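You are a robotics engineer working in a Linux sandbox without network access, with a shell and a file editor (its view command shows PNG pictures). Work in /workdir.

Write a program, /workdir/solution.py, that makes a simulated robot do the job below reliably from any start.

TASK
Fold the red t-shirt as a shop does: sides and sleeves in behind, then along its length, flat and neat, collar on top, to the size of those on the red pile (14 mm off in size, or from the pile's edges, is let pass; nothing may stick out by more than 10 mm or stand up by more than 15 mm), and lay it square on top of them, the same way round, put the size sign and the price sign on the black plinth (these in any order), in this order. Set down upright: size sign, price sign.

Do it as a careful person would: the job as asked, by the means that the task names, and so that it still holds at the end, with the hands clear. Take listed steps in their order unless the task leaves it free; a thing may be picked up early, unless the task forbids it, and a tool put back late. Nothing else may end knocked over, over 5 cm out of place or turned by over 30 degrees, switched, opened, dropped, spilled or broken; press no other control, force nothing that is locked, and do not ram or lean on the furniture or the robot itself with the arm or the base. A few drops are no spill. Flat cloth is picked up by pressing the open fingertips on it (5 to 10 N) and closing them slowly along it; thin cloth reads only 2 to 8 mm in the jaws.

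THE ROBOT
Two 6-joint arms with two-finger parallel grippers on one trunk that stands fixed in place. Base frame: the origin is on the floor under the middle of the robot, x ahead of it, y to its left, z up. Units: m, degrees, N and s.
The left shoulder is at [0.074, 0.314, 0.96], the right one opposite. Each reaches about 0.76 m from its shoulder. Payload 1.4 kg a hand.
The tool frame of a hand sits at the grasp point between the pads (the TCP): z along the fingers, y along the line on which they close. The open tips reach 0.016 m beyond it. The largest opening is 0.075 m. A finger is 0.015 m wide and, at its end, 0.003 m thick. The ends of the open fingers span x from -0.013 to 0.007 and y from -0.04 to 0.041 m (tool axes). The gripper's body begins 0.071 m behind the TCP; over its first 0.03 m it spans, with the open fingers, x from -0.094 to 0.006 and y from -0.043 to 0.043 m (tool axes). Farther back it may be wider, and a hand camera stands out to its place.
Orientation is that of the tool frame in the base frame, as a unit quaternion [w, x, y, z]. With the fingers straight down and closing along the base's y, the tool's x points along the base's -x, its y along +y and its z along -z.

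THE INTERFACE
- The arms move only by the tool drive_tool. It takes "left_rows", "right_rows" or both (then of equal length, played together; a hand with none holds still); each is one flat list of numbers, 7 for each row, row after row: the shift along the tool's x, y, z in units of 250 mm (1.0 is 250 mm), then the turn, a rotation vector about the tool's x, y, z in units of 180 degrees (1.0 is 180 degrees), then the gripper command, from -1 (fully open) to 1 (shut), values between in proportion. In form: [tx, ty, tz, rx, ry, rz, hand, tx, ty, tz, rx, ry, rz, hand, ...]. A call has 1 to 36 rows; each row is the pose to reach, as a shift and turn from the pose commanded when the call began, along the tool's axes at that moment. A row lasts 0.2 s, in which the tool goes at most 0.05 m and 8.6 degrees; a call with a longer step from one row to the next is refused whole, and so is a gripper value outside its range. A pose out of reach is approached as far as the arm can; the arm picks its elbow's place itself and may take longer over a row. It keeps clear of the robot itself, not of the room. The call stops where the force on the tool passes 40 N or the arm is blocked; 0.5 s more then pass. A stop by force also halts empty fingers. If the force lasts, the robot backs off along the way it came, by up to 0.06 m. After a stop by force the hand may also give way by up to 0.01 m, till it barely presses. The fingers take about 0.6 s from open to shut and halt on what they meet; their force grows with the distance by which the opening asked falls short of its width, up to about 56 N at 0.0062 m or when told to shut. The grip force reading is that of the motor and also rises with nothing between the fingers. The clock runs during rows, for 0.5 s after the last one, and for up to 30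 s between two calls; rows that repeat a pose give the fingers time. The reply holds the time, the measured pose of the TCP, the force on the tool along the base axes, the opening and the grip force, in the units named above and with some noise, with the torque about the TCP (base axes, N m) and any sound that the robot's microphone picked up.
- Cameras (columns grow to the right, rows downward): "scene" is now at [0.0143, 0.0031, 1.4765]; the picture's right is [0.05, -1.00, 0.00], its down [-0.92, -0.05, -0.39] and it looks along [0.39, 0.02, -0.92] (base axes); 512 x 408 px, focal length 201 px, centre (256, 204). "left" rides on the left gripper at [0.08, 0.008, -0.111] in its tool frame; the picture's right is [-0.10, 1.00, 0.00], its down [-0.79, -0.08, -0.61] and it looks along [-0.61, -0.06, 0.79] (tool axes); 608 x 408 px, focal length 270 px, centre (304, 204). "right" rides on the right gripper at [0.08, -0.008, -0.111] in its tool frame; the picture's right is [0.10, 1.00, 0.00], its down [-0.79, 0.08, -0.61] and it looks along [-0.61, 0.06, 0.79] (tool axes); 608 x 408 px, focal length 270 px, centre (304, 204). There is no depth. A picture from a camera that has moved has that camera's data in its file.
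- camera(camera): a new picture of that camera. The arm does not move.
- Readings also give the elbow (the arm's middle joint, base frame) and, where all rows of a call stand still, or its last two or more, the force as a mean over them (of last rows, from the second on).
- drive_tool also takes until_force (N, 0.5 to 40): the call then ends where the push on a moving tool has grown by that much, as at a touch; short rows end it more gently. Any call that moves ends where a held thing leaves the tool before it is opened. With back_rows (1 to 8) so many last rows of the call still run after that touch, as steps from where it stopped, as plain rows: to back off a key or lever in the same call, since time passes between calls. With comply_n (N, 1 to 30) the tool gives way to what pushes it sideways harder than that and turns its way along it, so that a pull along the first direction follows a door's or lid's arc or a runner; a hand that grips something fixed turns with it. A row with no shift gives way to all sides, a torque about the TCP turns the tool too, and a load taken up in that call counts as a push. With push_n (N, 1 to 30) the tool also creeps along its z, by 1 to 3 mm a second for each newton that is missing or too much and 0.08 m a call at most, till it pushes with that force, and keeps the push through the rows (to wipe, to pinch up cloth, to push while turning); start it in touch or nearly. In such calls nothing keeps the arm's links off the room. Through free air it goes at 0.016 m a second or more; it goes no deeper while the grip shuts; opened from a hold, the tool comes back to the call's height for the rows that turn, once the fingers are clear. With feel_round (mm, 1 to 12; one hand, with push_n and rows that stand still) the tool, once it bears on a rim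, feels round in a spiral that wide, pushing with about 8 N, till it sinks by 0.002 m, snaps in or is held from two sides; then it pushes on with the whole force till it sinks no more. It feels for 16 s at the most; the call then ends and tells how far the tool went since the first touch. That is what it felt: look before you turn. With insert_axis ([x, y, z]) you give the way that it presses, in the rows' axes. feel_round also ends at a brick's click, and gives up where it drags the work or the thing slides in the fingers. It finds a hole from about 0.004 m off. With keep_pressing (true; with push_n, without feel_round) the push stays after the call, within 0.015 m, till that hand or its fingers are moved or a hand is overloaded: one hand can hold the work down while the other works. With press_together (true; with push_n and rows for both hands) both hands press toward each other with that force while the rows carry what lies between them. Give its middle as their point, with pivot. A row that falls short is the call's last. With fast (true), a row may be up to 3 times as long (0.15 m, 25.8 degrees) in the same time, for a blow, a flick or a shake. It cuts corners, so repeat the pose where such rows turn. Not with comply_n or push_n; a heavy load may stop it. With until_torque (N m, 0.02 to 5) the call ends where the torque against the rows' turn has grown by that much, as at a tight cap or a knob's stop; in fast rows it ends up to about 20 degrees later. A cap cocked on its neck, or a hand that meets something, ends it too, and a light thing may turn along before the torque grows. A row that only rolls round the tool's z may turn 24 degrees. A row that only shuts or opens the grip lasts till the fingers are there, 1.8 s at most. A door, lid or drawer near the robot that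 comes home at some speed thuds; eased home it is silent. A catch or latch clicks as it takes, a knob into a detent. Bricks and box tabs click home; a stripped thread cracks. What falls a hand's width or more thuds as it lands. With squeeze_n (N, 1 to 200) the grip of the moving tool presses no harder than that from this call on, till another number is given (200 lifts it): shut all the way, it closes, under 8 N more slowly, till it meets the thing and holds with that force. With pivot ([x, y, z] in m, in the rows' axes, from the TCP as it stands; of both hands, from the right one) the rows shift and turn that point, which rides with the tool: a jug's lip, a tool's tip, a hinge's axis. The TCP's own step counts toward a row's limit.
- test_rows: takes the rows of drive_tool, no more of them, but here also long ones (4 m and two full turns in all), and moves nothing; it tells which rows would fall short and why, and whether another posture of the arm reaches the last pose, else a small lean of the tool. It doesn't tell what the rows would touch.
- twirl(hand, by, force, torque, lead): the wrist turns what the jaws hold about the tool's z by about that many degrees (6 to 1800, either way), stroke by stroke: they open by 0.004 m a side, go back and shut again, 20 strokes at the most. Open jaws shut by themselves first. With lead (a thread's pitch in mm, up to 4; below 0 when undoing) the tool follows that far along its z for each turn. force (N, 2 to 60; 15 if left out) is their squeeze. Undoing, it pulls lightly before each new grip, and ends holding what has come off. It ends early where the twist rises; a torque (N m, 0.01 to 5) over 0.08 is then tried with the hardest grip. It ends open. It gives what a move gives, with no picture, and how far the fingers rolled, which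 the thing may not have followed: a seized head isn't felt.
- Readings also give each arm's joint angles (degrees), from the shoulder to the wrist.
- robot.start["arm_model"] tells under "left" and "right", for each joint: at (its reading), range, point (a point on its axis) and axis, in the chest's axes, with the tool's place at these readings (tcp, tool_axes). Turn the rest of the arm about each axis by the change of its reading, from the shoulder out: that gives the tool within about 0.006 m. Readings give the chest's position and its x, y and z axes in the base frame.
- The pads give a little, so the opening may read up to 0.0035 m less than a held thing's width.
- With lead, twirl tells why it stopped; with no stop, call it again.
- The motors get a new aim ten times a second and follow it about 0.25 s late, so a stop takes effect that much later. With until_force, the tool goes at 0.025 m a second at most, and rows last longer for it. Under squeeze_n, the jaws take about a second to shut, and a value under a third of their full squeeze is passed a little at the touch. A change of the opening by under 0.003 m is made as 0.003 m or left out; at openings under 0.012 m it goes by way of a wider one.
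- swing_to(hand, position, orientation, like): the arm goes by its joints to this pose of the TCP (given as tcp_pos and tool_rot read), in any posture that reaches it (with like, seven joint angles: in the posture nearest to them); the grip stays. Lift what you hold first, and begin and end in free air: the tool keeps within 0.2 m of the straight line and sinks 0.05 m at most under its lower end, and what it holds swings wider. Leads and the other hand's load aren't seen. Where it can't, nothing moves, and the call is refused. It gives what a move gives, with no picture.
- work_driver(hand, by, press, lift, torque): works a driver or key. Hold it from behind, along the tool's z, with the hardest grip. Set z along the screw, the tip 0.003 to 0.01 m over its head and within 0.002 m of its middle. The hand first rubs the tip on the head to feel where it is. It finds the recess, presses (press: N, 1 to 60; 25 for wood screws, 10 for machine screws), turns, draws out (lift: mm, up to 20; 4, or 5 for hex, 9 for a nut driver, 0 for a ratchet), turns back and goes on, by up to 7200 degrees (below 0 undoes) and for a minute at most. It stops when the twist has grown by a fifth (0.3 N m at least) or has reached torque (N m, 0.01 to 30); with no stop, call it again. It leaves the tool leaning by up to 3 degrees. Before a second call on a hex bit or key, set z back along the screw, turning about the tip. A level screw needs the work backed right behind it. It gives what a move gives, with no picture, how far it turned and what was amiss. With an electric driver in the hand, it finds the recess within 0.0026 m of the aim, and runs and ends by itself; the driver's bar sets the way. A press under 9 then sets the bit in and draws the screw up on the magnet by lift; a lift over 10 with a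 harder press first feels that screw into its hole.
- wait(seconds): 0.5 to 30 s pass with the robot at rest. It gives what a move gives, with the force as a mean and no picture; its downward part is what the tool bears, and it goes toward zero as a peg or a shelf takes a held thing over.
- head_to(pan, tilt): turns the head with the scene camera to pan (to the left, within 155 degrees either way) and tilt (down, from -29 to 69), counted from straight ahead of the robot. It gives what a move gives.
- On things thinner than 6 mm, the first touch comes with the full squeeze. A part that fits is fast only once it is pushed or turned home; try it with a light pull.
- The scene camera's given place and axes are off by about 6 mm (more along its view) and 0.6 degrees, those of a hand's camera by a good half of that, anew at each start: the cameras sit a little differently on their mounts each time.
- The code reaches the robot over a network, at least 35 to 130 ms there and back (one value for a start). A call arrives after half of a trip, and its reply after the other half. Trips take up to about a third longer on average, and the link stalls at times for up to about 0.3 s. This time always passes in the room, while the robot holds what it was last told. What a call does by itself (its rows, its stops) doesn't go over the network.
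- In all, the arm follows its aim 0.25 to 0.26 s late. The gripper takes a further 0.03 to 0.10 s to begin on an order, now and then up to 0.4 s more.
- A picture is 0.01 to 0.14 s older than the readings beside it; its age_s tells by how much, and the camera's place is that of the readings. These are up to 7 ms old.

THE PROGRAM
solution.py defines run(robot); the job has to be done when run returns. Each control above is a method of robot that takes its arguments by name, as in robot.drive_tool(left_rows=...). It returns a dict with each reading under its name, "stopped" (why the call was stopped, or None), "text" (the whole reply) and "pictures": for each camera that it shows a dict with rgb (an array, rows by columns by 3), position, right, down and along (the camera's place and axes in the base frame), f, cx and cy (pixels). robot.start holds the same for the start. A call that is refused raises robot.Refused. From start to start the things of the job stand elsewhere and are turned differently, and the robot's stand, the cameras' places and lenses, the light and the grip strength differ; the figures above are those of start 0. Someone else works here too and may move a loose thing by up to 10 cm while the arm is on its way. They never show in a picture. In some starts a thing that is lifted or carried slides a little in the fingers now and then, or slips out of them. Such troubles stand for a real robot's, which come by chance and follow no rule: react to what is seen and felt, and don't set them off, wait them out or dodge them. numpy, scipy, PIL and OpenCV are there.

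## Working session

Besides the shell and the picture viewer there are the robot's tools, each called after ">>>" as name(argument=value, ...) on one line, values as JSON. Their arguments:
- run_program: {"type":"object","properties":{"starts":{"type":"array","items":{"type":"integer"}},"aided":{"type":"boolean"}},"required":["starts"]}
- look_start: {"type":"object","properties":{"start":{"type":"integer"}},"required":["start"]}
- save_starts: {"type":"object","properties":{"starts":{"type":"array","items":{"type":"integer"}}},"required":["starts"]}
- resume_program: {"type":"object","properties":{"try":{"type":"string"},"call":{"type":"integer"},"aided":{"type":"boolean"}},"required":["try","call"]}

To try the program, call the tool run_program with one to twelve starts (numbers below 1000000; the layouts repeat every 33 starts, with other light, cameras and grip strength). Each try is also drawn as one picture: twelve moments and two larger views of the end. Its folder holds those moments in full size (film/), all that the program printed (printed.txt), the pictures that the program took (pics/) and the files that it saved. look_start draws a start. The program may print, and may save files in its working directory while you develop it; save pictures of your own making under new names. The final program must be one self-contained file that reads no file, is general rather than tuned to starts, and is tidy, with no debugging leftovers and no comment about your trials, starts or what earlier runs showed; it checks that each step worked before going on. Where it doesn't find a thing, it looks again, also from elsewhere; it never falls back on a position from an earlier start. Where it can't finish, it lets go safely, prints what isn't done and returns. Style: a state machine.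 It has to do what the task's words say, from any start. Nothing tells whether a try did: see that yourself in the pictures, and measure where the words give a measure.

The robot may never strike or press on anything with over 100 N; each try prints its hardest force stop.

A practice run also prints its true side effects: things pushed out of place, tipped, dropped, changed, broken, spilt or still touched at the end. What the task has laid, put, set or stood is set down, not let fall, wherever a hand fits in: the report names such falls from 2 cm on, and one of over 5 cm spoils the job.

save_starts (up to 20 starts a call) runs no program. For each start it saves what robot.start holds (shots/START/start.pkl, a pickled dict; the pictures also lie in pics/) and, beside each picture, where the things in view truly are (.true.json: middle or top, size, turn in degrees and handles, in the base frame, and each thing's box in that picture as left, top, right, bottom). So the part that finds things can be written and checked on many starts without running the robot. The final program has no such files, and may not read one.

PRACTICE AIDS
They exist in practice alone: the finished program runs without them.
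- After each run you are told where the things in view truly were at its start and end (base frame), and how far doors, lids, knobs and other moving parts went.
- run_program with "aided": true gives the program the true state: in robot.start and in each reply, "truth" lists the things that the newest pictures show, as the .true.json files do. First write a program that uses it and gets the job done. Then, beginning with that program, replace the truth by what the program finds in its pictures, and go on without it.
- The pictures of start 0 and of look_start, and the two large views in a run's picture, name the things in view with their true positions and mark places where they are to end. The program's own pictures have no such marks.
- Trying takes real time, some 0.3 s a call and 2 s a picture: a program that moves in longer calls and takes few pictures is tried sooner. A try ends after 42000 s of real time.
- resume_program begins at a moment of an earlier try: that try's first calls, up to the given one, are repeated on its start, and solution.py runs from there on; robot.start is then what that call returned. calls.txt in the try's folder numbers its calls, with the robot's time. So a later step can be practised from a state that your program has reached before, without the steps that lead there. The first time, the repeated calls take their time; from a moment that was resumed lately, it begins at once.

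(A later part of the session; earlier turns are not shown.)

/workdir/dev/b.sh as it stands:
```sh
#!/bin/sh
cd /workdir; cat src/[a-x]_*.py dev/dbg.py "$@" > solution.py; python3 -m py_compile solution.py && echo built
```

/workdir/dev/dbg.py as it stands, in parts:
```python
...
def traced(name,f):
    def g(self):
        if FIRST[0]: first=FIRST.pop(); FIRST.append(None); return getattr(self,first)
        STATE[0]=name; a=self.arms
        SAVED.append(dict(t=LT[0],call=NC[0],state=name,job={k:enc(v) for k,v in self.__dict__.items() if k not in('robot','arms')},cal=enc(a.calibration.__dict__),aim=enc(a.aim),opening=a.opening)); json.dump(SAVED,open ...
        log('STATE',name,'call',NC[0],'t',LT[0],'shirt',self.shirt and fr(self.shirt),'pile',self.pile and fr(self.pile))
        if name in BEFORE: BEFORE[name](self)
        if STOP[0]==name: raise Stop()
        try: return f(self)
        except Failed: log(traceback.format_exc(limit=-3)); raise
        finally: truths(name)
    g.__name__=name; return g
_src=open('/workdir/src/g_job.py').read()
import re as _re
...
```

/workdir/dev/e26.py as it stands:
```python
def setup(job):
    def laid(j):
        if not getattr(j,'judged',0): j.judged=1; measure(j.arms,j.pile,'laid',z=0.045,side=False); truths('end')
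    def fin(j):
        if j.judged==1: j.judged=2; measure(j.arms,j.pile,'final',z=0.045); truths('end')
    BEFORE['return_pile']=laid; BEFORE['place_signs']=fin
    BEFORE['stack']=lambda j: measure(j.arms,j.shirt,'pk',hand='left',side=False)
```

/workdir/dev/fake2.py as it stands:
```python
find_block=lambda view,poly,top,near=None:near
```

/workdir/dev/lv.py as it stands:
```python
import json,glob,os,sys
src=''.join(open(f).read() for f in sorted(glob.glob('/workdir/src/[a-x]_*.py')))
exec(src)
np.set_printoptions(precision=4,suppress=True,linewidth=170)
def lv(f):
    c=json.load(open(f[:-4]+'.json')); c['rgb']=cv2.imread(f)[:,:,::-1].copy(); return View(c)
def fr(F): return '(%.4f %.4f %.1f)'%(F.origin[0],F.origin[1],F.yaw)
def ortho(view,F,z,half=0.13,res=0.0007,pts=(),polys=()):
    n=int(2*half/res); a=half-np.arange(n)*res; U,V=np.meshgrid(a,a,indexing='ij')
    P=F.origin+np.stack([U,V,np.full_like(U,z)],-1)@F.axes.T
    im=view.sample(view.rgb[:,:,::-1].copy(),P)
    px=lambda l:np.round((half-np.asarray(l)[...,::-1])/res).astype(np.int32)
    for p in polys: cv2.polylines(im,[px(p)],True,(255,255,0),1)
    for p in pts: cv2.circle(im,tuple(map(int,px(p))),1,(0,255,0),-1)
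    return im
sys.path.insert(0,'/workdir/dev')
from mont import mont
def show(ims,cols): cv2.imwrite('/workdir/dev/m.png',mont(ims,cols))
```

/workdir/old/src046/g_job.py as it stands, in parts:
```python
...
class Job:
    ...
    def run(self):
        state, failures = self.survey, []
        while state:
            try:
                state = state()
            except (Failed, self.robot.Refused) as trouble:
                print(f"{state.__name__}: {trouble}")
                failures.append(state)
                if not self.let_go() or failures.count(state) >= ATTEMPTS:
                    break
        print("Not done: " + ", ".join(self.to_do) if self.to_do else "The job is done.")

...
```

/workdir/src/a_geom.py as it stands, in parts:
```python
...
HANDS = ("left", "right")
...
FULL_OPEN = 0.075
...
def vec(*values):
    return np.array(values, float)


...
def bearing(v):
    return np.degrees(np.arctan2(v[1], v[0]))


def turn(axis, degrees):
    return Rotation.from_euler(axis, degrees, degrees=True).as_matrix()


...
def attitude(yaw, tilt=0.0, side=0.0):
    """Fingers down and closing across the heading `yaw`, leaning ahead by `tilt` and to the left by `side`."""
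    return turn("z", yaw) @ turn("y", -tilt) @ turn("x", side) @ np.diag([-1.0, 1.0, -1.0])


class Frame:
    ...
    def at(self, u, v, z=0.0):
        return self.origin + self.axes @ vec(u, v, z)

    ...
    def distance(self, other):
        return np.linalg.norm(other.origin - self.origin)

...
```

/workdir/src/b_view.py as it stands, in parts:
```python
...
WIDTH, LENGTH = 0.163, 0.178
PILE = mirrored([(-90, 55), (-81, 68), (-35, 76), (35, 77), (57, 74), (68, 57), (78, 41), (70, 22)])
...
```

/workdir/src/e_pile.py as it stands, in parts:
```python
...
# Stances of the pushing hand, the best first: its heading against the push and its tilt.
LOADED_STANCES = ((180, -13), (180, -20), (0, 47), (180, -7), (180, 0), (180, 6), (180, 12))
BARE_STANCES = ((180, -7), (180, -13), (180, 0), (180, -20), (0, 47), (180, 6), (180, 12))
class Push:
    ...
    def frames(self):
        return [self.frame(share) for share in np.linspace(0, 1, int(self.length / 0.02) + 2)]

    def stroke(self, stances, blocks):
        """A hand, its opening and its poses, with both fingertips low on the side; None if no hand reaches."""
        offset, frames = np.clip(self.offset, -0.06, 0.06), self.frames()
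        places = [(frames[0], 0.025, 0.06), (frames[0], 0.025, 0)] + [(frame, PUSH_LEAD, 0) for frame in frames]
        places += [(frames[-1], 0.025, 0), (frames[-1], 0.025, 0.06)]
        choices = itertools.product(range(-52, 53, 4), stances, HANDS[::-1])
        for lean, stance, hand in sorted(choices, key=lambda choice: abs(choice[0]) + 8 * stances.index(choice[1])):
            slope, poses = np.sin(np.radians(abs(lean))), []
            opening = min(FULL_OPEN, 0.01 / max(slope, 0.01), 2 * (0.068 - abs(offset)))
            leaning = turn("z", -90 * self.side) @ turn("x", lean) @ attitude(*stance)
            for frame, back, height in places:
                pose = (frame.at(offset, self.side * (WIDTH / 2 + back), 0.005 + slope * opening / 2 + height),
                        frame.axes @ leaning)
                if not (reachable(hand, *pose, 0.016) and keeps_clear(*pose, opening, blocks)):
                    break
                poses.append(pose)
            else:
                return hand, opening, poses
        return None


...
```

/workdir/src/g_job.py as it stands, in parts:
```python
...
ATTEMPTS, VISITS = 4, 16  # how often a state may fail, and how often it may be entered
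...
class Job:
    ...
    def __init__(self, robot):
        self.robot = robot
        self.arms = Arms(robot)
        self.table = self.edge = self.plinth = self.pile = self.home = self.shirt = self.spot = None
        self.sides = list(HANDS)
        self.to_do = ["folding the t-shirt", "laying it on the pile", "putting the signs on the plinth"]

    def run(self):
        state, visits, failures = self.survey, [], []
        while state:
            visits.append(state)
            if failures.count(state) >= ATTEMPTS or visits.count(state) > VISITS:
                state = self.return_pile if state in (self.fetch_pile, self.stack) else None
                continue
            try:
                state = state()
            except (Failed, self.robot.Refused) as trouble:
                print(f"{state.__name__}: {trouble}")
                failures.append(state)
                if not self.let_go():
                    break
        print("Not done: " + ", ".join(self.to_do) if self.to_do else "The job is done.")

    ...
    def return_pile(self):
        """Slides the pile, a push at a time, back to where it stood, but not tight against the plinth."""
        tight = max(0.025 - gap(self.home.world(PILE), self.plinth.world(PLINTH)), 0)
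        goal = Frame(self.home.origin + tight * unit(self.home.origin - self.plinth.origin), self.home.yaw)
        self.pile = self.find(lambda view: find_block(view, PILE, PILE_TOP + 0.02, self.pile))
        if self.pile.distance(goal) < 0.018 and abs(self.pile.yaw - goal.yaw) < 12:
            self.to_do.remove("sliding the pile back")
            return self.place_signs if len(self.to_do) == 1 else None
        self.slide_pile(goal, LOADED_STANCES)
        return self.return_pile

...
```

```bash
cd /workdir; python3 - <<'E'
import re
p='src/e_pile.py'; s=open(p).read()
s=s.replace('''        offset, frames = np.clip(self.offset, -0.06, 0.06), self.frames()
''','''        offset, frames = np.clip(self.offset, -0.06, 0.052), self.frames()
''')
s=s.replace('''            opening = min(FULL_OPEN, 0.01 / max(slope, 0.01), 2 * (0.068 - abs(offset)))
            leaning = turn("z", -90 * self.side) @ turn("x", lean) @ attitude(*stance)
            for frame, back, height in places:
                pose = (frame.at(offset, self.side * (WIDTH / 2 + back), 0.005 + slope * opening / 2 + height),
                        frame.axes @ leaning)
''','''            opening = min(FULL_OPEN, 0.01 / max(slope, 0.01), 2 * (0.065 - abs(offset + 0.005)))
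            near, far = np.interp(offset + vec(-1, 1) * opening / 2, *PILE[:5].T)
            taper = bearing((opening, far - near))
            leaning = turn("z", (taper - 90) * self.side) @ turn("x", lean) @ attitude(*stance)
            for frame, back, height in places:
                pose = (frame.at(offset, self.side * ((near + far) / 2 + back), 0.005 + slope * opening / 2 + height),
                        frame.axes @ leaning)
''')
s=s.replace("LOADED_STANCES = ((180, -13), (180, -20), (0, 47), (180, -7), (180, 0), (180, 6), (180, 12))","LOADED_STANCES = ((180, -24), (180, -18), (0, 47), (180, -13), (180, -7), (180, 0), (180, 6), (180, 12))")
s=s.replace("(frames[0], 0.025, 0.06), (frames[0], 0.025, 0)","(frames[0], 0.03, 0.06), (frames[0], 0.03, 0)").replace("(frames[-1], 0.025, 0), (frames[-1], 0.025, 0.06)","(frames[-1], 0.03, 0), (frames[-1], 0.03, 0.06)")
open(p,'w').write(s)
p='src/g_job.py'; s=open(p).read()
s=s.replace('''        state, visits, failures = self.survey, [], []
        while state:
            visits.append(state)
            if failures.count(state) >= ATTEMPTS or visits.count(state) > VISITS:''','''        state, failures = self.survey, []
        while state:
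            self.visits.append(state)
            if failures.count(state) >= ATTEMPTS or self.visits.count(state) > VISITS:''')
s=s.replace("self.sides = list(HANDS)","self.sides, self.visits = list(HANDS), []")
s=s.replace('''        if self.pile.distance(goal) < 0.018 and abs(self.pile.yaw - goal.yaw) < 12:
''','''        leeway = np.interp(self.visits.count(self.return_pile), (4, 8), (1, 1.5))
        if self.pile.distance(goal) < 0.018 * leeway and abs(self.pile.yaw - goal.yaw) < 13 * leeway:
''')
open(p,'w').write(s)
E
sed -i "s/if k not in('robot','arms')/if k not in('robot','arms','visits')/" dev/dbg.py
dev/b.sh; timeout 550 python3 dev/h25.py -0.12
```

```text
built
2013 (0.57 -0.28 -14) gap 18 18 0.53 r+8/40/o21/t-10 r+8/-10/o36/t-7 | r-8/-20/o21/t-18 r-8/14/o17/t-18 | 0s
2017 (0.57 -0.27 10) gap 77 69 0.54 r+15/2/o36/t-7 | r-15/-10/o19/t-18 | 0s
2021 (0.55 -0.53 -19) gap 28 21 0.47 r+12/-0/o14/t1 r+12/10/o14/t1 r+10/-7/o19/t-7 r+10/-7/o75/t-7 | r-8/-20/o36/t-18 r-12/8/o75/t-24 r-12/8/o72/t-24 r-12/8/o29/t-24 | 2s
2024 (0.57 -0.28 4) gap 74 51 0.54 r+8/11/o48/t-7 r+8/11/o75/t-7 | r-8/-11/o19/t-18 r-8/-11/o25/t-24 | 0s
2025 (0.45 -0.32 8) gap 19 19 0.45 r+10/-10/o75/t-7 r+10/-10/o75/t-7 | r-10/7/o36/t-18 r-10/7/o75/t-24 | 0s
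2026 (0.63 -0.39 3) gap 96 69 0.57 r+14/11/o16/t-6 r+14/11/o29/t-7 | r-14/-11/o16/t-17 r-14/-11/o25/t-24 | 0s
2031 (0.51 -0.45 19) gap 14 14 0.47 r+5/-40/o25/t-4 r+14/-2/o29/t-7 r+14/-2/o75/t-7 | r-16/-20/o48/t-17 r-8/30/o25/t-25 r-10/-17/o72/t-24 | 1s
2032 (0.55 -0.46 34) gap 9 -4 0.48 r+12/-40/o21/t15 r+3/-20/o29/t-7 r+5/-0/o36/t-7 r+15/-8/o75/t-7 | r-16/-30/o48/t-17 r-12/-0/o29/t-24 r-3/-40/o60/t-23 r-3/-30/o75/t-24 r-5/10/o75/t-24 r+3/20/o13/t13 | 7s
2036 (0.45 -0.47 -28) gap 25 25 0.45 r+8/20/o72/t-7 r+14/6/o75/t-7 r+14/6/o75/t-7 | r-11/-0/o36/t-18 r-12/-3/o75/t-24 r-12/-3/o75/t-24 | 0s
2039 (0.44 -0.46 -33) gap 35 35 0.44 r+8/30/o60/t-7 r+14/2/o75/t-7 r+14/2/o75/t-7 | r-11/-0/o48/t-18 r-12/-4/o75/t-24 r-12/-4/o75/t-24 | 0s
2040 (0.52 -0.28 -17) gap 66 53 0.49 r+8/39/o42/t-7 r+8/39/o42/t-7 | r-8/-20/o29/t-18 r-8/14/o21/t-18 | 0s
2045 (0.50 -0.24 12) gap 48 42 0.48 r+12/-1/o75/t-7 | r-12/-11/o29/t-18 | 0s
6 (0.59 -0.40 6) gap 132 113 0.53 r+14/8/o19/t-7 r+14/8/o72/t-7 | r-14/-10/o19/t-18 r-14/-10/o48/t-24 | 0s
8 (0.58 -0.53 -20) gap 18 16 0.50 r+12/10/o13/t-6 r+8/10/o13/t-6 r+12/8/o16/t-6 r+12/8/o72/t-7 | r-8/-20/o29/t-18 r-12/7/o75/t-24 r-12/7/o36/t-24 r-12/7/o21/t-24 | 1s
9 (0.57 -0.38 14) gap 56 50 0.51 r+13/-0/o19/t-7 r+13/-0/o75/t-7 | r-13/-7/o21/t-18 r-13/-7/o75/t-24 | 0s
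10 (0.57 -0.40 -24) gap 106 106 0.52 r+8/30/o16/t-7 r+11/12/o19/t-7 r+11/12/o72/t-7 | r-16/-10/o21/t-18 r-13/18/o17/t-18 | 0s
13 (0.56 -0.50 0) gap 10 10 0.48 r+11/-20/o19/t-7 r+8/-10/o14/t-6 r+8/-0/o14/t-6 r+5/10/o21/t-7 r+9/-15/o36/t-7 | r-16/-40/o60/t-17 r-12/27/o67/t-24 r-12/27/o67/t-24 | 2s
19 (0.57 -0.46 31) gap 6 4 0.50 r-5/40/o14/t-17 r+11/10/o14/t-6 r+8/10/o17/t-7 r+10/12/o21/t-7 r+10/12/o72/t-7 | r-16/-30/o36/t-17 r-12/-0/o21/t-24 r-3/-40/o48/t-23 r-3/-30/o19/t-22 r-3/10/o72/t-24 r-3/10/o72/t-24 r+4/14/o13/t13 | 5s
22 (0.41 -0.48 -5) gap 12 12 0.41 r+12/3/o75/t-7 r+12/3/o75/t-7 r+12/3/o75/t-7 | r-12/2/o72/t-18 r-12/2/o75/t-24 r-12/2/o75/t-24 | 0s
25 (0.50 -0.39 27) gap 37 27 0.47 r+14/-20/o21/t-7 r+14/-20/o75/t-7 | r-14/5/o29/t-18 r-14/5/o75/t-24 | 0s
28 (0.60 -0.45 -5) gap 97 78 0.54 r+8/20/o13/t1 r+13/-7/o14/t1 r+13/-7/o48/t-7 | r-12/-10/o19/t-18 r-11/2/o48/t-24 r-11/2/o36/t-24 | 0s
```

```bash
cd /workdir; dev/b.sh; time (seq 0 32 | timeout 570 xargs -P2 -I{} python3 dev/fake.py {} 1 2>&1 | grep -v "job is done" | cut -c1-200)
```

```text
built
1 END t 454.1
0 END t 429.2
2 END t 407.7
3 END t 396.3
4 END t 399.1
5 END t 427.3
6 END t 449.9
7 END t 476.9
8 END t 505.0
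9 END t 432.3
11 END t 378.1
10 END t 421.1
12 END t 404.5
13 END t 518.8
14 END t 486.7
15 END t 437.9
17 END t 441.7
16 END t 530.2
18 END t 477.9
19 END t 582.6
20 END t 505.4
22 END t 470.5
21 END t 467.1
24 END t 460.7
23 END t 467.3
26 END t 474.3
25 END t 443.1
27 END t 405.1
28 END t 484.3
29 END t 423.7
30 END t 488.9
31 END t 424.7
32 END t 371.1
real	3m21.559s
user	6m28.024s
sys	0m3.523s
```

```bash
cd /workdir; cp -r src old/src050; dev/b.sh dev/e26.py
```

```text
built
```

>>> run_program(starts=[2079,2086,2092,2095,2098,2099,2105,2111,2081,2084], aided=true)

```text
start 2079: the program ran to its end; ended at 280 s after 166 calls; force stops 0; side effects: none; picture: runs/050_start2079/film.png
truly, at the start (base frame, m): red t-shirt middle [0.572, 0.029, 0.742], its own corners (two of the hem, then the upper outer ends) [[0.392, -0.109, 0.742], [0.387, 0.16, 0.745], [0.655, 0.24, 0.743], [0.663, -0.179, 0.743]], the middle of its top edge [0.732, 0.032, 0.742], 100% lying open; size sign middle [0.403, 0.256, 0.761], turned -17.0 degrees; black plinth top [0.415, -0.34, 0.755], turned -90.0 degrees; price sign middle [0.531, 0.432, 0.761], turned -111.0 degrees; folded red t-shirt middle [0.573, -0.278, 0.77], turned -105.0 degrees; folded red t-shirt middle [0.57, -0.282, 0.75], turned -108.0 degrees
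truly, at the end (base frame, m): red t-shirt middle [0.521, 0.023, 0.747], its own corners (two of the hem, then the upper outer ends) [[0.688, 0.0, 0.752], [0.672, -0.014, 0.752], [0.445, 0.082, 0.748], [0.427, 0.001, 0.755]], the middle of its top edge [0.37, 0.065, 0.742], 54% lying open; size sign middle [0.421, 0.392, 0.761], turned 1.0 degrees; black plinth top [0.415, -0.34, 0.755], turned -90.0 degrees; price sign middle [0.531, 0.432, 0.761], turned -111.0 degrees
fold_length: the left hand can't reach [0.41 0.12 0.79]
fold_length: the left hand can't reach [0.41 0.12 0.79]
fold_length: the left hand can't reach [0.4  0.12 0.79]
fold_length: the left hand can't reach [0.4  0.12 0.79]
Not done: folding the t-shirt, laying it on the pile, putting the signs on the plinth

start 2086: the program ran to its end; ended at 622 s after 331 calls; force stops 0; side effects: tee pile was pushed out of place; picture: runs/050_start2086/film.png
truly, at the start (base frame, m): red t-shirt middle [0.538, -0.023, 0.742], its own corners (two of the hem, then the upper outer ends) [[0.35, -0.15, 0.742], [0.364, 0.119, 0.744], [0.635, 0.181, 0.743], [0.616, -0.236, 0.743]], the middle of its top edge [0.698, -0.031, 0.742], 100% lying open; size sign middle [0.366, 0.262, 0.761], turned 30.0 degrees; black plinth top [0.365, -0.44, 0.755], turned -90.0 degrees; price sign middle [0.405, 0.138, 0.761], turned 33.0 degrees; folded red t-shirt middle [0.583, -0.371, 0.77], turned -101.0 degrees; folded red t-shirt middle [0.58, -0.375, 0.75], turned -103.0 degrees
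truly, at the end (base frame, m): red t-shirt middle [0.426, -0.156, 0.759], its own corners (two of the hem, then the upper outer ends) [[0.459, -0.042, 0.75], [0.48, -0.073, 0.755], [0.393, -0.296, 0.741], [0.498, -0.124, 0.748]], the middle of its top edge [0.422, -0.147, 0.79], 31% lying open; size sign middle [0.369, 0.357, 0.761], turned -1.0 degrees; black plinth top [0.365, -0.44, 0.755], turned -90.0 degrees; price sign middle [0.486, 0.386, 0.761], turned 0.0 degrees
stack: the cloth did not come along
stack: no folded red t-shirt in view
stack: no folded red t-shirt in view
stack: no folded red t-shirt in view
return_pile: no folded red t-shirt in view
return_pile: no folded red t-shirt in view
return_pile: no folded red t-shirt in view
return_pile: no folded red t-shirt in view
Not done: laying it on the pile, putting the signs on the plinth, sliding the pile back

start 2092: the program ran to its end; ended at 347 s after 183 calls; force stops 0; side effects: none; picture: runs/050_start2092/film.png
truly, at the start (base frame, m): red t-shirt middle [0.573, -0.032, 0.742], its own corners (two of the hem, then the upper outer ends) [[0.416, -0.194, 0.742], [0.372, 0.072, 0.745], [0.626, 0.189, 0.743], [0.694, -0.224, 0.743]], the middle of its top edge [0.732, -0.006, 0.742], 100% lying open; size sign middle [0.374, 0.251, 0.761], turned -173.0 degrees; black plinth top [0.415, -0.39, 0.755], turned -90.0 degrees; price sign middle [0.435, 0.171, 0.761], turned -61.0 degrees
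truly, at the end (base frame, m): red t-shirt middle [0.528, -0.002, 0.746], its own corners (two of the hem, then the upper outer ends) [[0.371, 0.041, 0.753], [0.376, 0.09, 0.755], [0.592, -0.065, 0.752], [0.627, 0.007, 0.752]], the middle of its top edge [0.674, -0.059, 0.742], 56% lying open; size sign middle [0.424, 0.393, 0.761], turned -179.0 degrees; black plinth top [0.415, -0.39, 0.755], turned -90.0 degrees; price sign middle [0.542, 0.394, 0.761], turned 90.0 degrees
turn_round: the hands were stopped while sliding the t-shirt
turn_round: the hands were stopped while sliding the t-shirt
turn_round: the right hand can't reach [ 0.39 -0.    0.75]
turn_round: the right hand can't reach [ 0.39 -0.    0.75]
Not done: folding the t-shirt, laying it on the pile, putting the signs on the plinth

start 2095: the program ran to its end; ended at 296 s after 164 calls; force stops 0; side effects: none; picture: runs/050_start2095/film.png
truly, at the start (base frame, m): red t-shirt middle [0.521, 0.005, 0.742], its own corners (two of the hem, then the upper outer ends) [[0.341, -0.133, 0.742], [0.336, 0.136, 0.745], [0.604, 0.216, 0.743], [0.613, -0.202, 0.743]], the middle of its top edge [0.681, 0.008, 0.742], 100% lying open; size sign middle [0.439, 0.212, 0.761], turned 163.0 degrees; black plinth top [0.415, -0.34, 0.755], turned -90.0 degrees; price sign middle [0.41, 0.391, 0.761], turned -156.0 degrees; folded red t-shirt middle [0.602, -0.407, 0.77], turned -123.0 degrees
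truly, at the end (base frame, m): red t-shirt middle [0.529, 0.0, 0.747], its own corners (two of the hem, then the upper outer ends) [[0.386, 0.042, 0.751], [0.368, 0.063, 0.75], [0.6, -0.063, 0.748], [0.628, 0.019, 0.753]], the middle of its top edge [0.679, -0.049, 0.742], 53% lying open; size sign middle [0.512, 0.43, 0.761], turned -178.0 degrees; black plinth top [0.415, -0.34, 0.755], turned -90.0 degrees; price sign middle [0.41, 0.391, 0.761], turned -156.0 degrees
turn_round: the hands were stopped while sliding the t-shirt
turn_round: the hands were stopped while sliding the t-shirt
turn_round: the right hand can't reach [ 0.39 -0.02  0.81]
turn_round: the right hand can't reach [ 0.39 -0.02  0.81]
Not done: folding the t-shirt, laying it on the pile, putting the signs on the plinth

start 2098: the program ran to its end; ended at 748 s after 339 calls; force stops 1, the hardest at 40 N; side effects: none; picture: runs/050_start2098/film.png
truly, at the start (base frame, m): red t-shirt middle [0.588, -0.093, 0.742], its own corners (two of the hem, then the upper outer ends) [[0.416, -0.241, 0.742], [0.396, 0.028, 0.745], [0.659, 0.122, 0.743], [0.691, -0.295, 0.743]], the middle of its top edge [0.748, -0.081, 0.742], 100% lying open; size sign middle [0.396, 0.2, 0.761], turned -114.0 degrees; black plinth top [0.415, -0.44, 0.755], turned -90.0 degrees; price sign middle [0.482, 0.339, 0.761], turned 150.0 degrees; folded red t-shirt middle [0.568, -0.46, 0.77], turned -56.0 degrees; folded red t-shirt middle [0.561, -0.46, 0.75], turned -59.0 degrees
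truly, at the end (base frame, m): red t-shirt middle [0.553, -0.459, 0.792], its own corners (two of the hem, then the upper outer ends) [[0.617, -0.512, 0.786], [0.575, -0.54, 0.79], [0.58, -0.46, 0.792], [0.541, -0.473, 0.785]], the middle of its top edge [0.592, -0.529, 0.785], 30% lying open; size sign middle [0.414, -0.484, 0.776], turned 90.0 degrees; black plinth top [0.415, -0.44, 0.755], turned -90.0 degrees; price sign middle [0.417, -0.399, 0.776], turned -90.0 degrees; folded red t-shirt middle [0.548, -0.456, 0.77], turned -53.0 degrees; folded red t-shirt middle [0.556, -0.445, 0.75], turned -55.0 degrees
return_pile: the hand was stopped while sliding the pile
The job is done.

start 2099: the program ran to its end; ended at 347 s after 190 calls; force stops 0; side effects: none; picture: runs/050_start2099/film.png
truly, at the start (base frame, m): red t-shirt middle [0.543, -0.04, 0.742], its own corners (two of the hem, then the upper outer ends) [[0.353, -0.165, 0.742], [0.368, 0.104, 0.745], [0.642, 0.164, 0.743], [0.619, -0.254, 0.743]], the middle of its top edge [0.703, -0.049, 0.742], 100% lying open; size sign middle [0.423, 0.208, 0.761], turned -69.0 degrees; black plinth top [0.415, -0.49, 0.755], turned -90.0 degrees; price sign middle [0.506, 0.129, 0.761], turned -42.0 degrees
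truly, at the end (base frame, m): red t-shirt middle [0.533, -0.01, 0.746], its own corners (two of the hem, then the upper outer ends) [[0.37, 0.032, 0.749], [0.376, 0.072, 0.752], [0.605, -0.068, 0.752], [0.628, 0.006, 0.755]], the middle of its top edge [0.681, -0.061, 0.742], 55% lying open; size sign middle [0.418, 0.393, 0.761], turned 1.0 degrees; black plinth top [0.415, -0.49, 0.755], turned -90.0 degrees; price sign middle [0.539, 0.394, 0.761], turned 1.0 degrees
turn_round: the hands were stopped while sliding the t-shirt
turn_round: the hands were stopped while sliding the t-shirt
turn_round: the right hand can't reach [ 0.4  -0.02  0.81]
turn_round: the right hand can't reach [ 0.4  -0.02  0.81]
Not done: folding the t-shirt, laying it on the pile, putting the signs on the plinth

start 2105: the program ran to its end; ended at 732 s after 333 calls; force stops 0; side effects: none; picture: runs/050_start2105/film.png
truly, at the start (base frame, m): red t-shirt middle [0.438, -0.089, 0.742], its own corners (two of the hem, then the upper outer ends) [[0.24, -0.197, 0.742], [0.277, 0.07, 0.745], [0.554, 0.106, 0.743], [0.497, -0.308, 0.743]], the middle of its top edge [0.598, -0.111, 0.742], 100% lying open; size sign middle [0.375, 0.162, 0.761], turned -49.0 degrees; black plinth top [0.265, -0.49, 0.755], turned -90.0 degrees; price sign middle [0.565, 0.149, 0.761], turned 113.0 degrees; folded red t-shirt middle [0.442, -0.471, 0.77], turned -123.0 degrees; folded red t-shirt middle [0.44, -0.465, 0.75], turned -126.0 degrees
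truly, at the end (base frame, m): red t-shirt middle [0.483, -0.406, 0.767], its own corners (two of the hem, then the upper outer ends) [[0.564, -0.333, 0.751], [0.563, -0.414, 0.748], [0.328, -0.503, 0.778], [0.483, -0.386, 0.769]], the middle of its top edge [0.534, -0.509, 0.782], 44% lying open; size sign middle [0.268, -0.528, 0.776], turned -90.0 degrees; black plinth top [0.265, -0.49, 0.755], turned -90.0 degrees; price sign middle [0.268, -0.443, 0.776], turned 89.0 degrees; folded red t-shirt middle [0.443, -0.488, 0.77], turned -137.0 degrees; folded red t-shirt middle [0.44, -0.481, 0.75], turned -138.0 degrees
stack: the fingers did not catch the cloth
The job is done.

start 2111: the program ran to its end; ended at 521 s after 249 calls; force stops 0; side effects: none; picture: runs/050_start2111/film.png
truly, at the start (base frame, m): red t-shirt middle [0.52, 0.085, 0.742], its own corners (two of the hem, then the upper outer ends) [[0.317, -0.017, 0.742], [0.363, 0.248, 0.745], [0.641, 0.276, 0.743], [0.571, -0.136, 0.743]], the middle of its top edge [0.678, 0.058, 0.742], 100% lying open; size sign middle [0.317, 0.37, 0.761], turned 116.0 degrees; black plinth top [0.315, -0.29, 0.755], turned -90.0 degrees; price sign middle [0.5, 0.466, 0.761], turned -26.0 degrees; folded red t-shirt middle [0.501, -0.23, 0.77], turned -77.0 degrees; folded red t-shirt middle [0.498, -0.222, 0.75], turned -80.0 degrees
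truly, at the end (base frame, m): red t-shirt middle [0.471, -0.207, 0.783], its own corners (two of the hem, then the upper outer ends) [[0.428, -0.11, 0.75], [0.48, -0.135, 0.747], [0.506, -0.228, 0.783], [0.448, -0.154, 0.777]], the middle of its top edge [0.588, -0.214, 0.782], 36% lying open; size sign middle [0.317, -0.333, 0.776], turned 93.0 degrees; black plinth top [0.315, -0.29, 0.755], turned -90.0 degrees; price sign middle [0.315, -0.248, 0.776], turned -91.0 degrees
The job is done.

start 2081: the program ran to its end; ended at 566 s after 261 calls; force stops 0; side effects: none; picture: runs/050_start2081/film.png
truly, at the start (base frame, m): red t-shirt middle [0.473, 0.026, 0.742], its own corners (two of the hem, then the upper outer ends) [[0.303, -0.124, 0.742], [0.279, 0.144, 0.745], [0.541, 0.242, 0.743], [0.579, -0.174, 0.743]], the middle of its top edge [0.633, 0.041, 0.742], 100% lying open; size sign middle [0.25, 0.457, 0.761], turned -86.0 degrees; black plinth top [0.265, -0.34, 0.755], turned -90.0 degrees; price sign middle [0.262, 0.312, 0.761], turned 153.0 degrees; folded red t-shirt middle [0.518, -0.334, 0.77], turned -97.0 degrees; folded red t-shirt middle [0.515, -0.337, 0.75], turned -99.0 degrees
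truly, at the end (base frame, m): red t-shirt middle [0.503, -0.343, 0.797], its own corners (two of the hem, then the upper outer ends) [[0.511, -0.428, 0.781], [0.577, -0.369, 0.791], [0.51, -0.299, 0.793], [0.514, -0.338, 0.781]], the middle of its top edge [0.586, -0.355, 0.782], 28% lying open; size sign middle [0.262, -0.299, 0.776], turned 89.0 degrees; black plinth top [0.265, -0.34, 0.755], turned -90.0 degrees; price sign middle [0.263, -0.385, 0.776], turned 93.0 degrees
The job is done.

start 2084: the program ran to its end; ended at 534 s after 260 calls; force stops 0; side effects: none; picture: runs/050_start2084/film.png
truly, at the start (base frame, m): red t-shirt middle [0.512, 0.01, 0.742], its own corners (two of the hem, then the upper outer ends) [[0.347, -0.145, 0.742], [0.315, 0.122, 0.745], [0.573, 0.229, 0.743], [0.624, -0.186, 0.743]], the middle of its top edge [0.671, 0.03, 0.742], 100% lying open; size sign middle [0.466, 0.455, 0.761], turned -97.0 degrees; black plinth top [0.365, -0.34, 0.755], turned -90.0 degrees; price sign middle [0.373, 0.26, 0.761], turned -153.0 degrees; folded red t-shirt middle [0.58, -0.304, 0.77], turned -90.0 degrees; folded red t-shirt middle [0.576, -0.302, 0.75], turned -93.0 degrees
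truly, at the end (base frame, m): red t-shirt middle [0.475, -0.304, 0.77], its own corners (two of the hem, then the upper outer ends) [[0.472, -0.381, 0.75], [0.441, -0.349, 0.753], [0.464, -0.339, 0.776], [0.461, -0.305, 0.745]], the middle of its top edge [0.422, -0.33, 0.755], 23% lying open; size sign middle [0.466, 0.455, 0.761], turned -97.0 degrees; black plinth top [0.365, -0.34, 0.755], turned -90.0 degrees; price sign middle [0.362, 0.355, 0.761], turned -180.0 degrees
stack: the cloth did not come along
stack: no folded red t-shirt in view
stack: no folded red t-shirt in view
stack: no folded red t-shirt in view
Not done: laying it on the pile, putting the signs on the plinth
```

```bash
cd /workdir; cat dev/h32.py; python3 dev/h32.py 050; awk '/STATE turn_round/{f=1} f' runs/050_start2092/log.txt | head -40 | cut -c1-260
```

```text
exec(open('/workdir/dev/lv.py').read())
import re
ims=[]
for d in sorted(glob.glob('runs/%s_start*'%sys.argv[1])):
    if len(sys.argv)>2 and d.split('start')[-1] not in sys.argv[2:]: continue
    L=open(d+'/log.txt').read()
    for st in ('turn_round','fold_length'):
        m=re.findall(r'pic (v\d+_%s_s)\n  found \((\S+) (\S+) (\S+)\)'%st,L)
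        if not m: continue
        m=m[-1]; F=Frame((float(m[1]),float(m[2])),float(m[3])).moved(0.175,0); v=lv(d+'/'+m[0]+'.png')
        im=ortho(v,F,0.005,0.21,0.0012,polys=[STRIP-(0.175,0)])[:,75:-75].copy(); cv2.putText(im,d.split('start')[-1]+' %.0f'%F.yaw,(2,12),0,0.45,(255,0,0),1); ims.append(im)
show(ims,8)
STATE turn_round call 131 t 241.6 shirt (0.3119 0.0026 -0.1) pile (0.6341 -0.3939 3.4)
  pic v20_turn_round_s
  found (0.3086 0.0084 -2.1)
  PROF turn_round     L   65   70   73   78   78   79   78 | R   75   80   80   78   77   79   78 | W  140  150  154  156  156  158  156
  #133 t=246.5 r n=20 tip=[368.9 -39.3  68.2] d=[-0. -0.  1.] z=[ 0. -0. -1.] F=[1.1, 1.5, 0.9] w=40.1 gf=0.1 wall=874   
  #134 t=252.2 l n=25 tip=[600.3  17.   70. ] d=[-1. -1.  1.] z=[ 0.47 -0.25 -0.85] F=[8.7, -5.0, -0.6] w=39.7 gf=0.1 wall=881   
  #135 t=252.9 l n=1 tip=[600.1  17.2  69.5] d=[-1. -0.  1.] z=[ 0.47 -0.25 -0.85] F=[1.4, -0.4, 1.0] w=39.7 gf=0.1 wall=882   
  #135 t=252.9 r n=1 tip=[368.5 -39.1  68.1] d=[-1. -0.  1.] z=[ 0. -0. -1.] F=[-0.3, -0.3, 1.3] w=40.1 gf=0.0 wall=882   
  #136 t=254.1 l n=3 tip=[600.7  17.3  25. ] d=[-1. -0.  1.] z=[ 0.46 -0.25 -0.85] F=[-7.3, 3.5, 0.8] w=39.7 gf=0.0 wall=885   
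  #136 t=254.1 r n=3 tip=[368.9 -38.8  22.9] d=[-0.  0.  1.] z=[-0. -0. -1.] F=[-0.6, -0.9, 1.1] w=40.1 gf=0.1 wall=885   
  #137 t=255.5 l n=4 tip=[603.8  15.9   5.6] d=[ 2. -2.  7.] z=[ 0.47 -0.25 -0.85] F=[-0.9, 0.4, 4.5] w=39.7 gf=0.1 wall=900   
  #137 t=255.5 r n=4 tip=[368.4 -37.7   2.7] d=[-1.  1.  6.] z=[-0.01  0.01 -1.  ] F=[-0.5, -0.9, 12.2] w=40.1 gf=0.1 wall=900   
  #138 t=259.1 l n=15 tip=[494.4 110.5   3.6] d=[12. -6.  7.] z=[ 0.04 -0.04 -1.  ] F=[7.6, -0.5, 8.6] w=39.5 gf=0.0 wall=974   
  #138 t=259.1 r n=15 tip=[ 521.5 -119.1    1.9] d=[-8. -2.  4.] z=[ 0.09  0.04 -0.99] F=[8.7, 3.8, 5.2] w=40.1 gf=0.0 wall=974   
  #139 t=260.9 l n=6 tip=[485.  113.    2.7] d=[ 3. -4.  6.] z=[ 0.01 -0.02 -1.  ] F=[-4.9, 2.4, 7.6] w=39.6 gf=0.0 wall=1010   
  #139 t=260.9 r n=6 tip=[ 531.  -115.6    1.5] d=[1. 1. 4.] z=[ 0.13  0.06 -0.99] F=[8.1, 2.4, 6.5] w=40.1 gf=0.1 wall=1010   
  #140 t=262.0 l n=3 tip=[480.8 116.6  63.2] d=[-1. -0. -1.] z=[-0.   -0.01 -1.  ] F=[-0.4, 0.5, -1.5] w=39.7 gf=0.1 wall=1024   
  #140 t=262.0 r n=3 tip=[ 530.  -117.1   64.6] d=[-0. -0. -1.] z=[ 0.14  0.05 -0.99] F=[-0.1, -0.2, -2.5] w=40.1 gf=0.0 wall=1024   
  #141 t=265.8 l n=15 tip=[500.9 116.   66.5] d=[-1.  0. -1.] z=[ 0.05 -0.02 -1.  ] F=[-9.8, 5.0, -0.4] w=39.7 gf=0.0 wall=1029   
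  #141 t=265.8 r n=15 tip=[ 524.7 -112.5   66.8] d=[-1. -1. -0.] z=[-0. -0. -1.] F=[-8.0, -1.3, -0.9] w=40.1 gf=0.2 wall=1029   
  #142 t=266.9 l n=3 tip=[501.5 115.5  23.2] d=[-0. -0.  1.] z=[ 0.04 -0.01 -1.  ] F=[0.5, -0.5, 1.5] w=39.7 gf=0.1 wall=1031   
  #142 t=266.9 r n=3 tip=[ 525.9 -111.6   22.8] d=[0. 0. 1.] z=[ 0. -0. -1.] F=[-9.5, -4.1, 0.8] w=40.1 gf=0.1 wall=1031   
  #143 t=268.3 l n=4 tip=[500.8 115.1   3.5] d=[-1. -1.  6.] z=[ 0.03 -0.01 -1.  ] F=[-6.2, 3.7, 8.8] w=39.7 gf=0.1 wall=1048   
  #143 t=268.3 r n=4 tip=[ 526.5 -111.7    0.8] d=[ 1. -0.  4.] z=[ 0.  0. -1.] F=[-3.6, -2.1, 6.3] w=40.1 gf=0.1 wall=1048   
  #144 t=271.8 l n=15 tip=[394.7  33.3   6.5] d=[ 8. 21. 10.] z=[ 0.01 -0.01 -1.  ] F=[-1.3, 0.7, 3.2] w=39.8 gf=0.1 wall=1105  ['left hand out of reach, approached as far as the arm can: row 15 (row 15: the arm would meet the other arm; short by 0.007 m and 3
  #144 t=271.8 r n=15 tip=[623.6   5.8   8.3] d=[  9. -23.   6.] z=[ 0.54  0.28 -0.79] F=[-1.6, -0.5, 0.0] w=40.1 gf=0.0 wall=1105  ['left hand out of reach, approached as far as the arm can: row 15 (row 15: the arm would meet the other arm; short by 0.007 m a
Traceback (most recent call last):
  File "solution.py", line 1426, in turn_round
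    turn_strip(self.arms, self.shirt, goal)
    ~~~~~~~~~~^^^^^^^^^^^^^^^^^^^^^^^^^^^^^
  File "solution.py", line 940, in turn_strip
    press_and_drag(arms, {"left": (0.115, 0, -122), "right": (-0.11, -0.04, -165)}, middle.way_to(end))
    ~~~~~~~~~~~~~~^^^^^^^^^^^^^^^^^^^^^^^^^^^^^^^^^^^^^^^^^^^^^^^^^^^^^^^^^^^^^^^^^^^^^^^^^^^^^^^^^^^^^
  File "solution.py", line 853, in press_and_drag
    raise Failed("the hands were stopped while sliding the t-shirt")
<run_path>.Failed: the hands were stopped while sliding the t-shirt

  TRUE turn_round shirt [0.505, 0.01, 0.746] top 0.764 own [[0.67, -0.017, 0.753], [0.661, -0.055, 0.754]] neck [0.358, 0.058, 0.742]
PRINT turn_round: the hands were stopped while sliding the t-shirt
  #145 t=273.2 r n=3 tip=[626.1   8.8  12.3] d=[2. 3. 4.] z=[ 0.55  0.3  -0.78] F=[5.8, 2.9, 1.6] w=70.0 gf=0.1 wall=1125 {'squeeze_n': 200} ['stops so far: 1'] 
```

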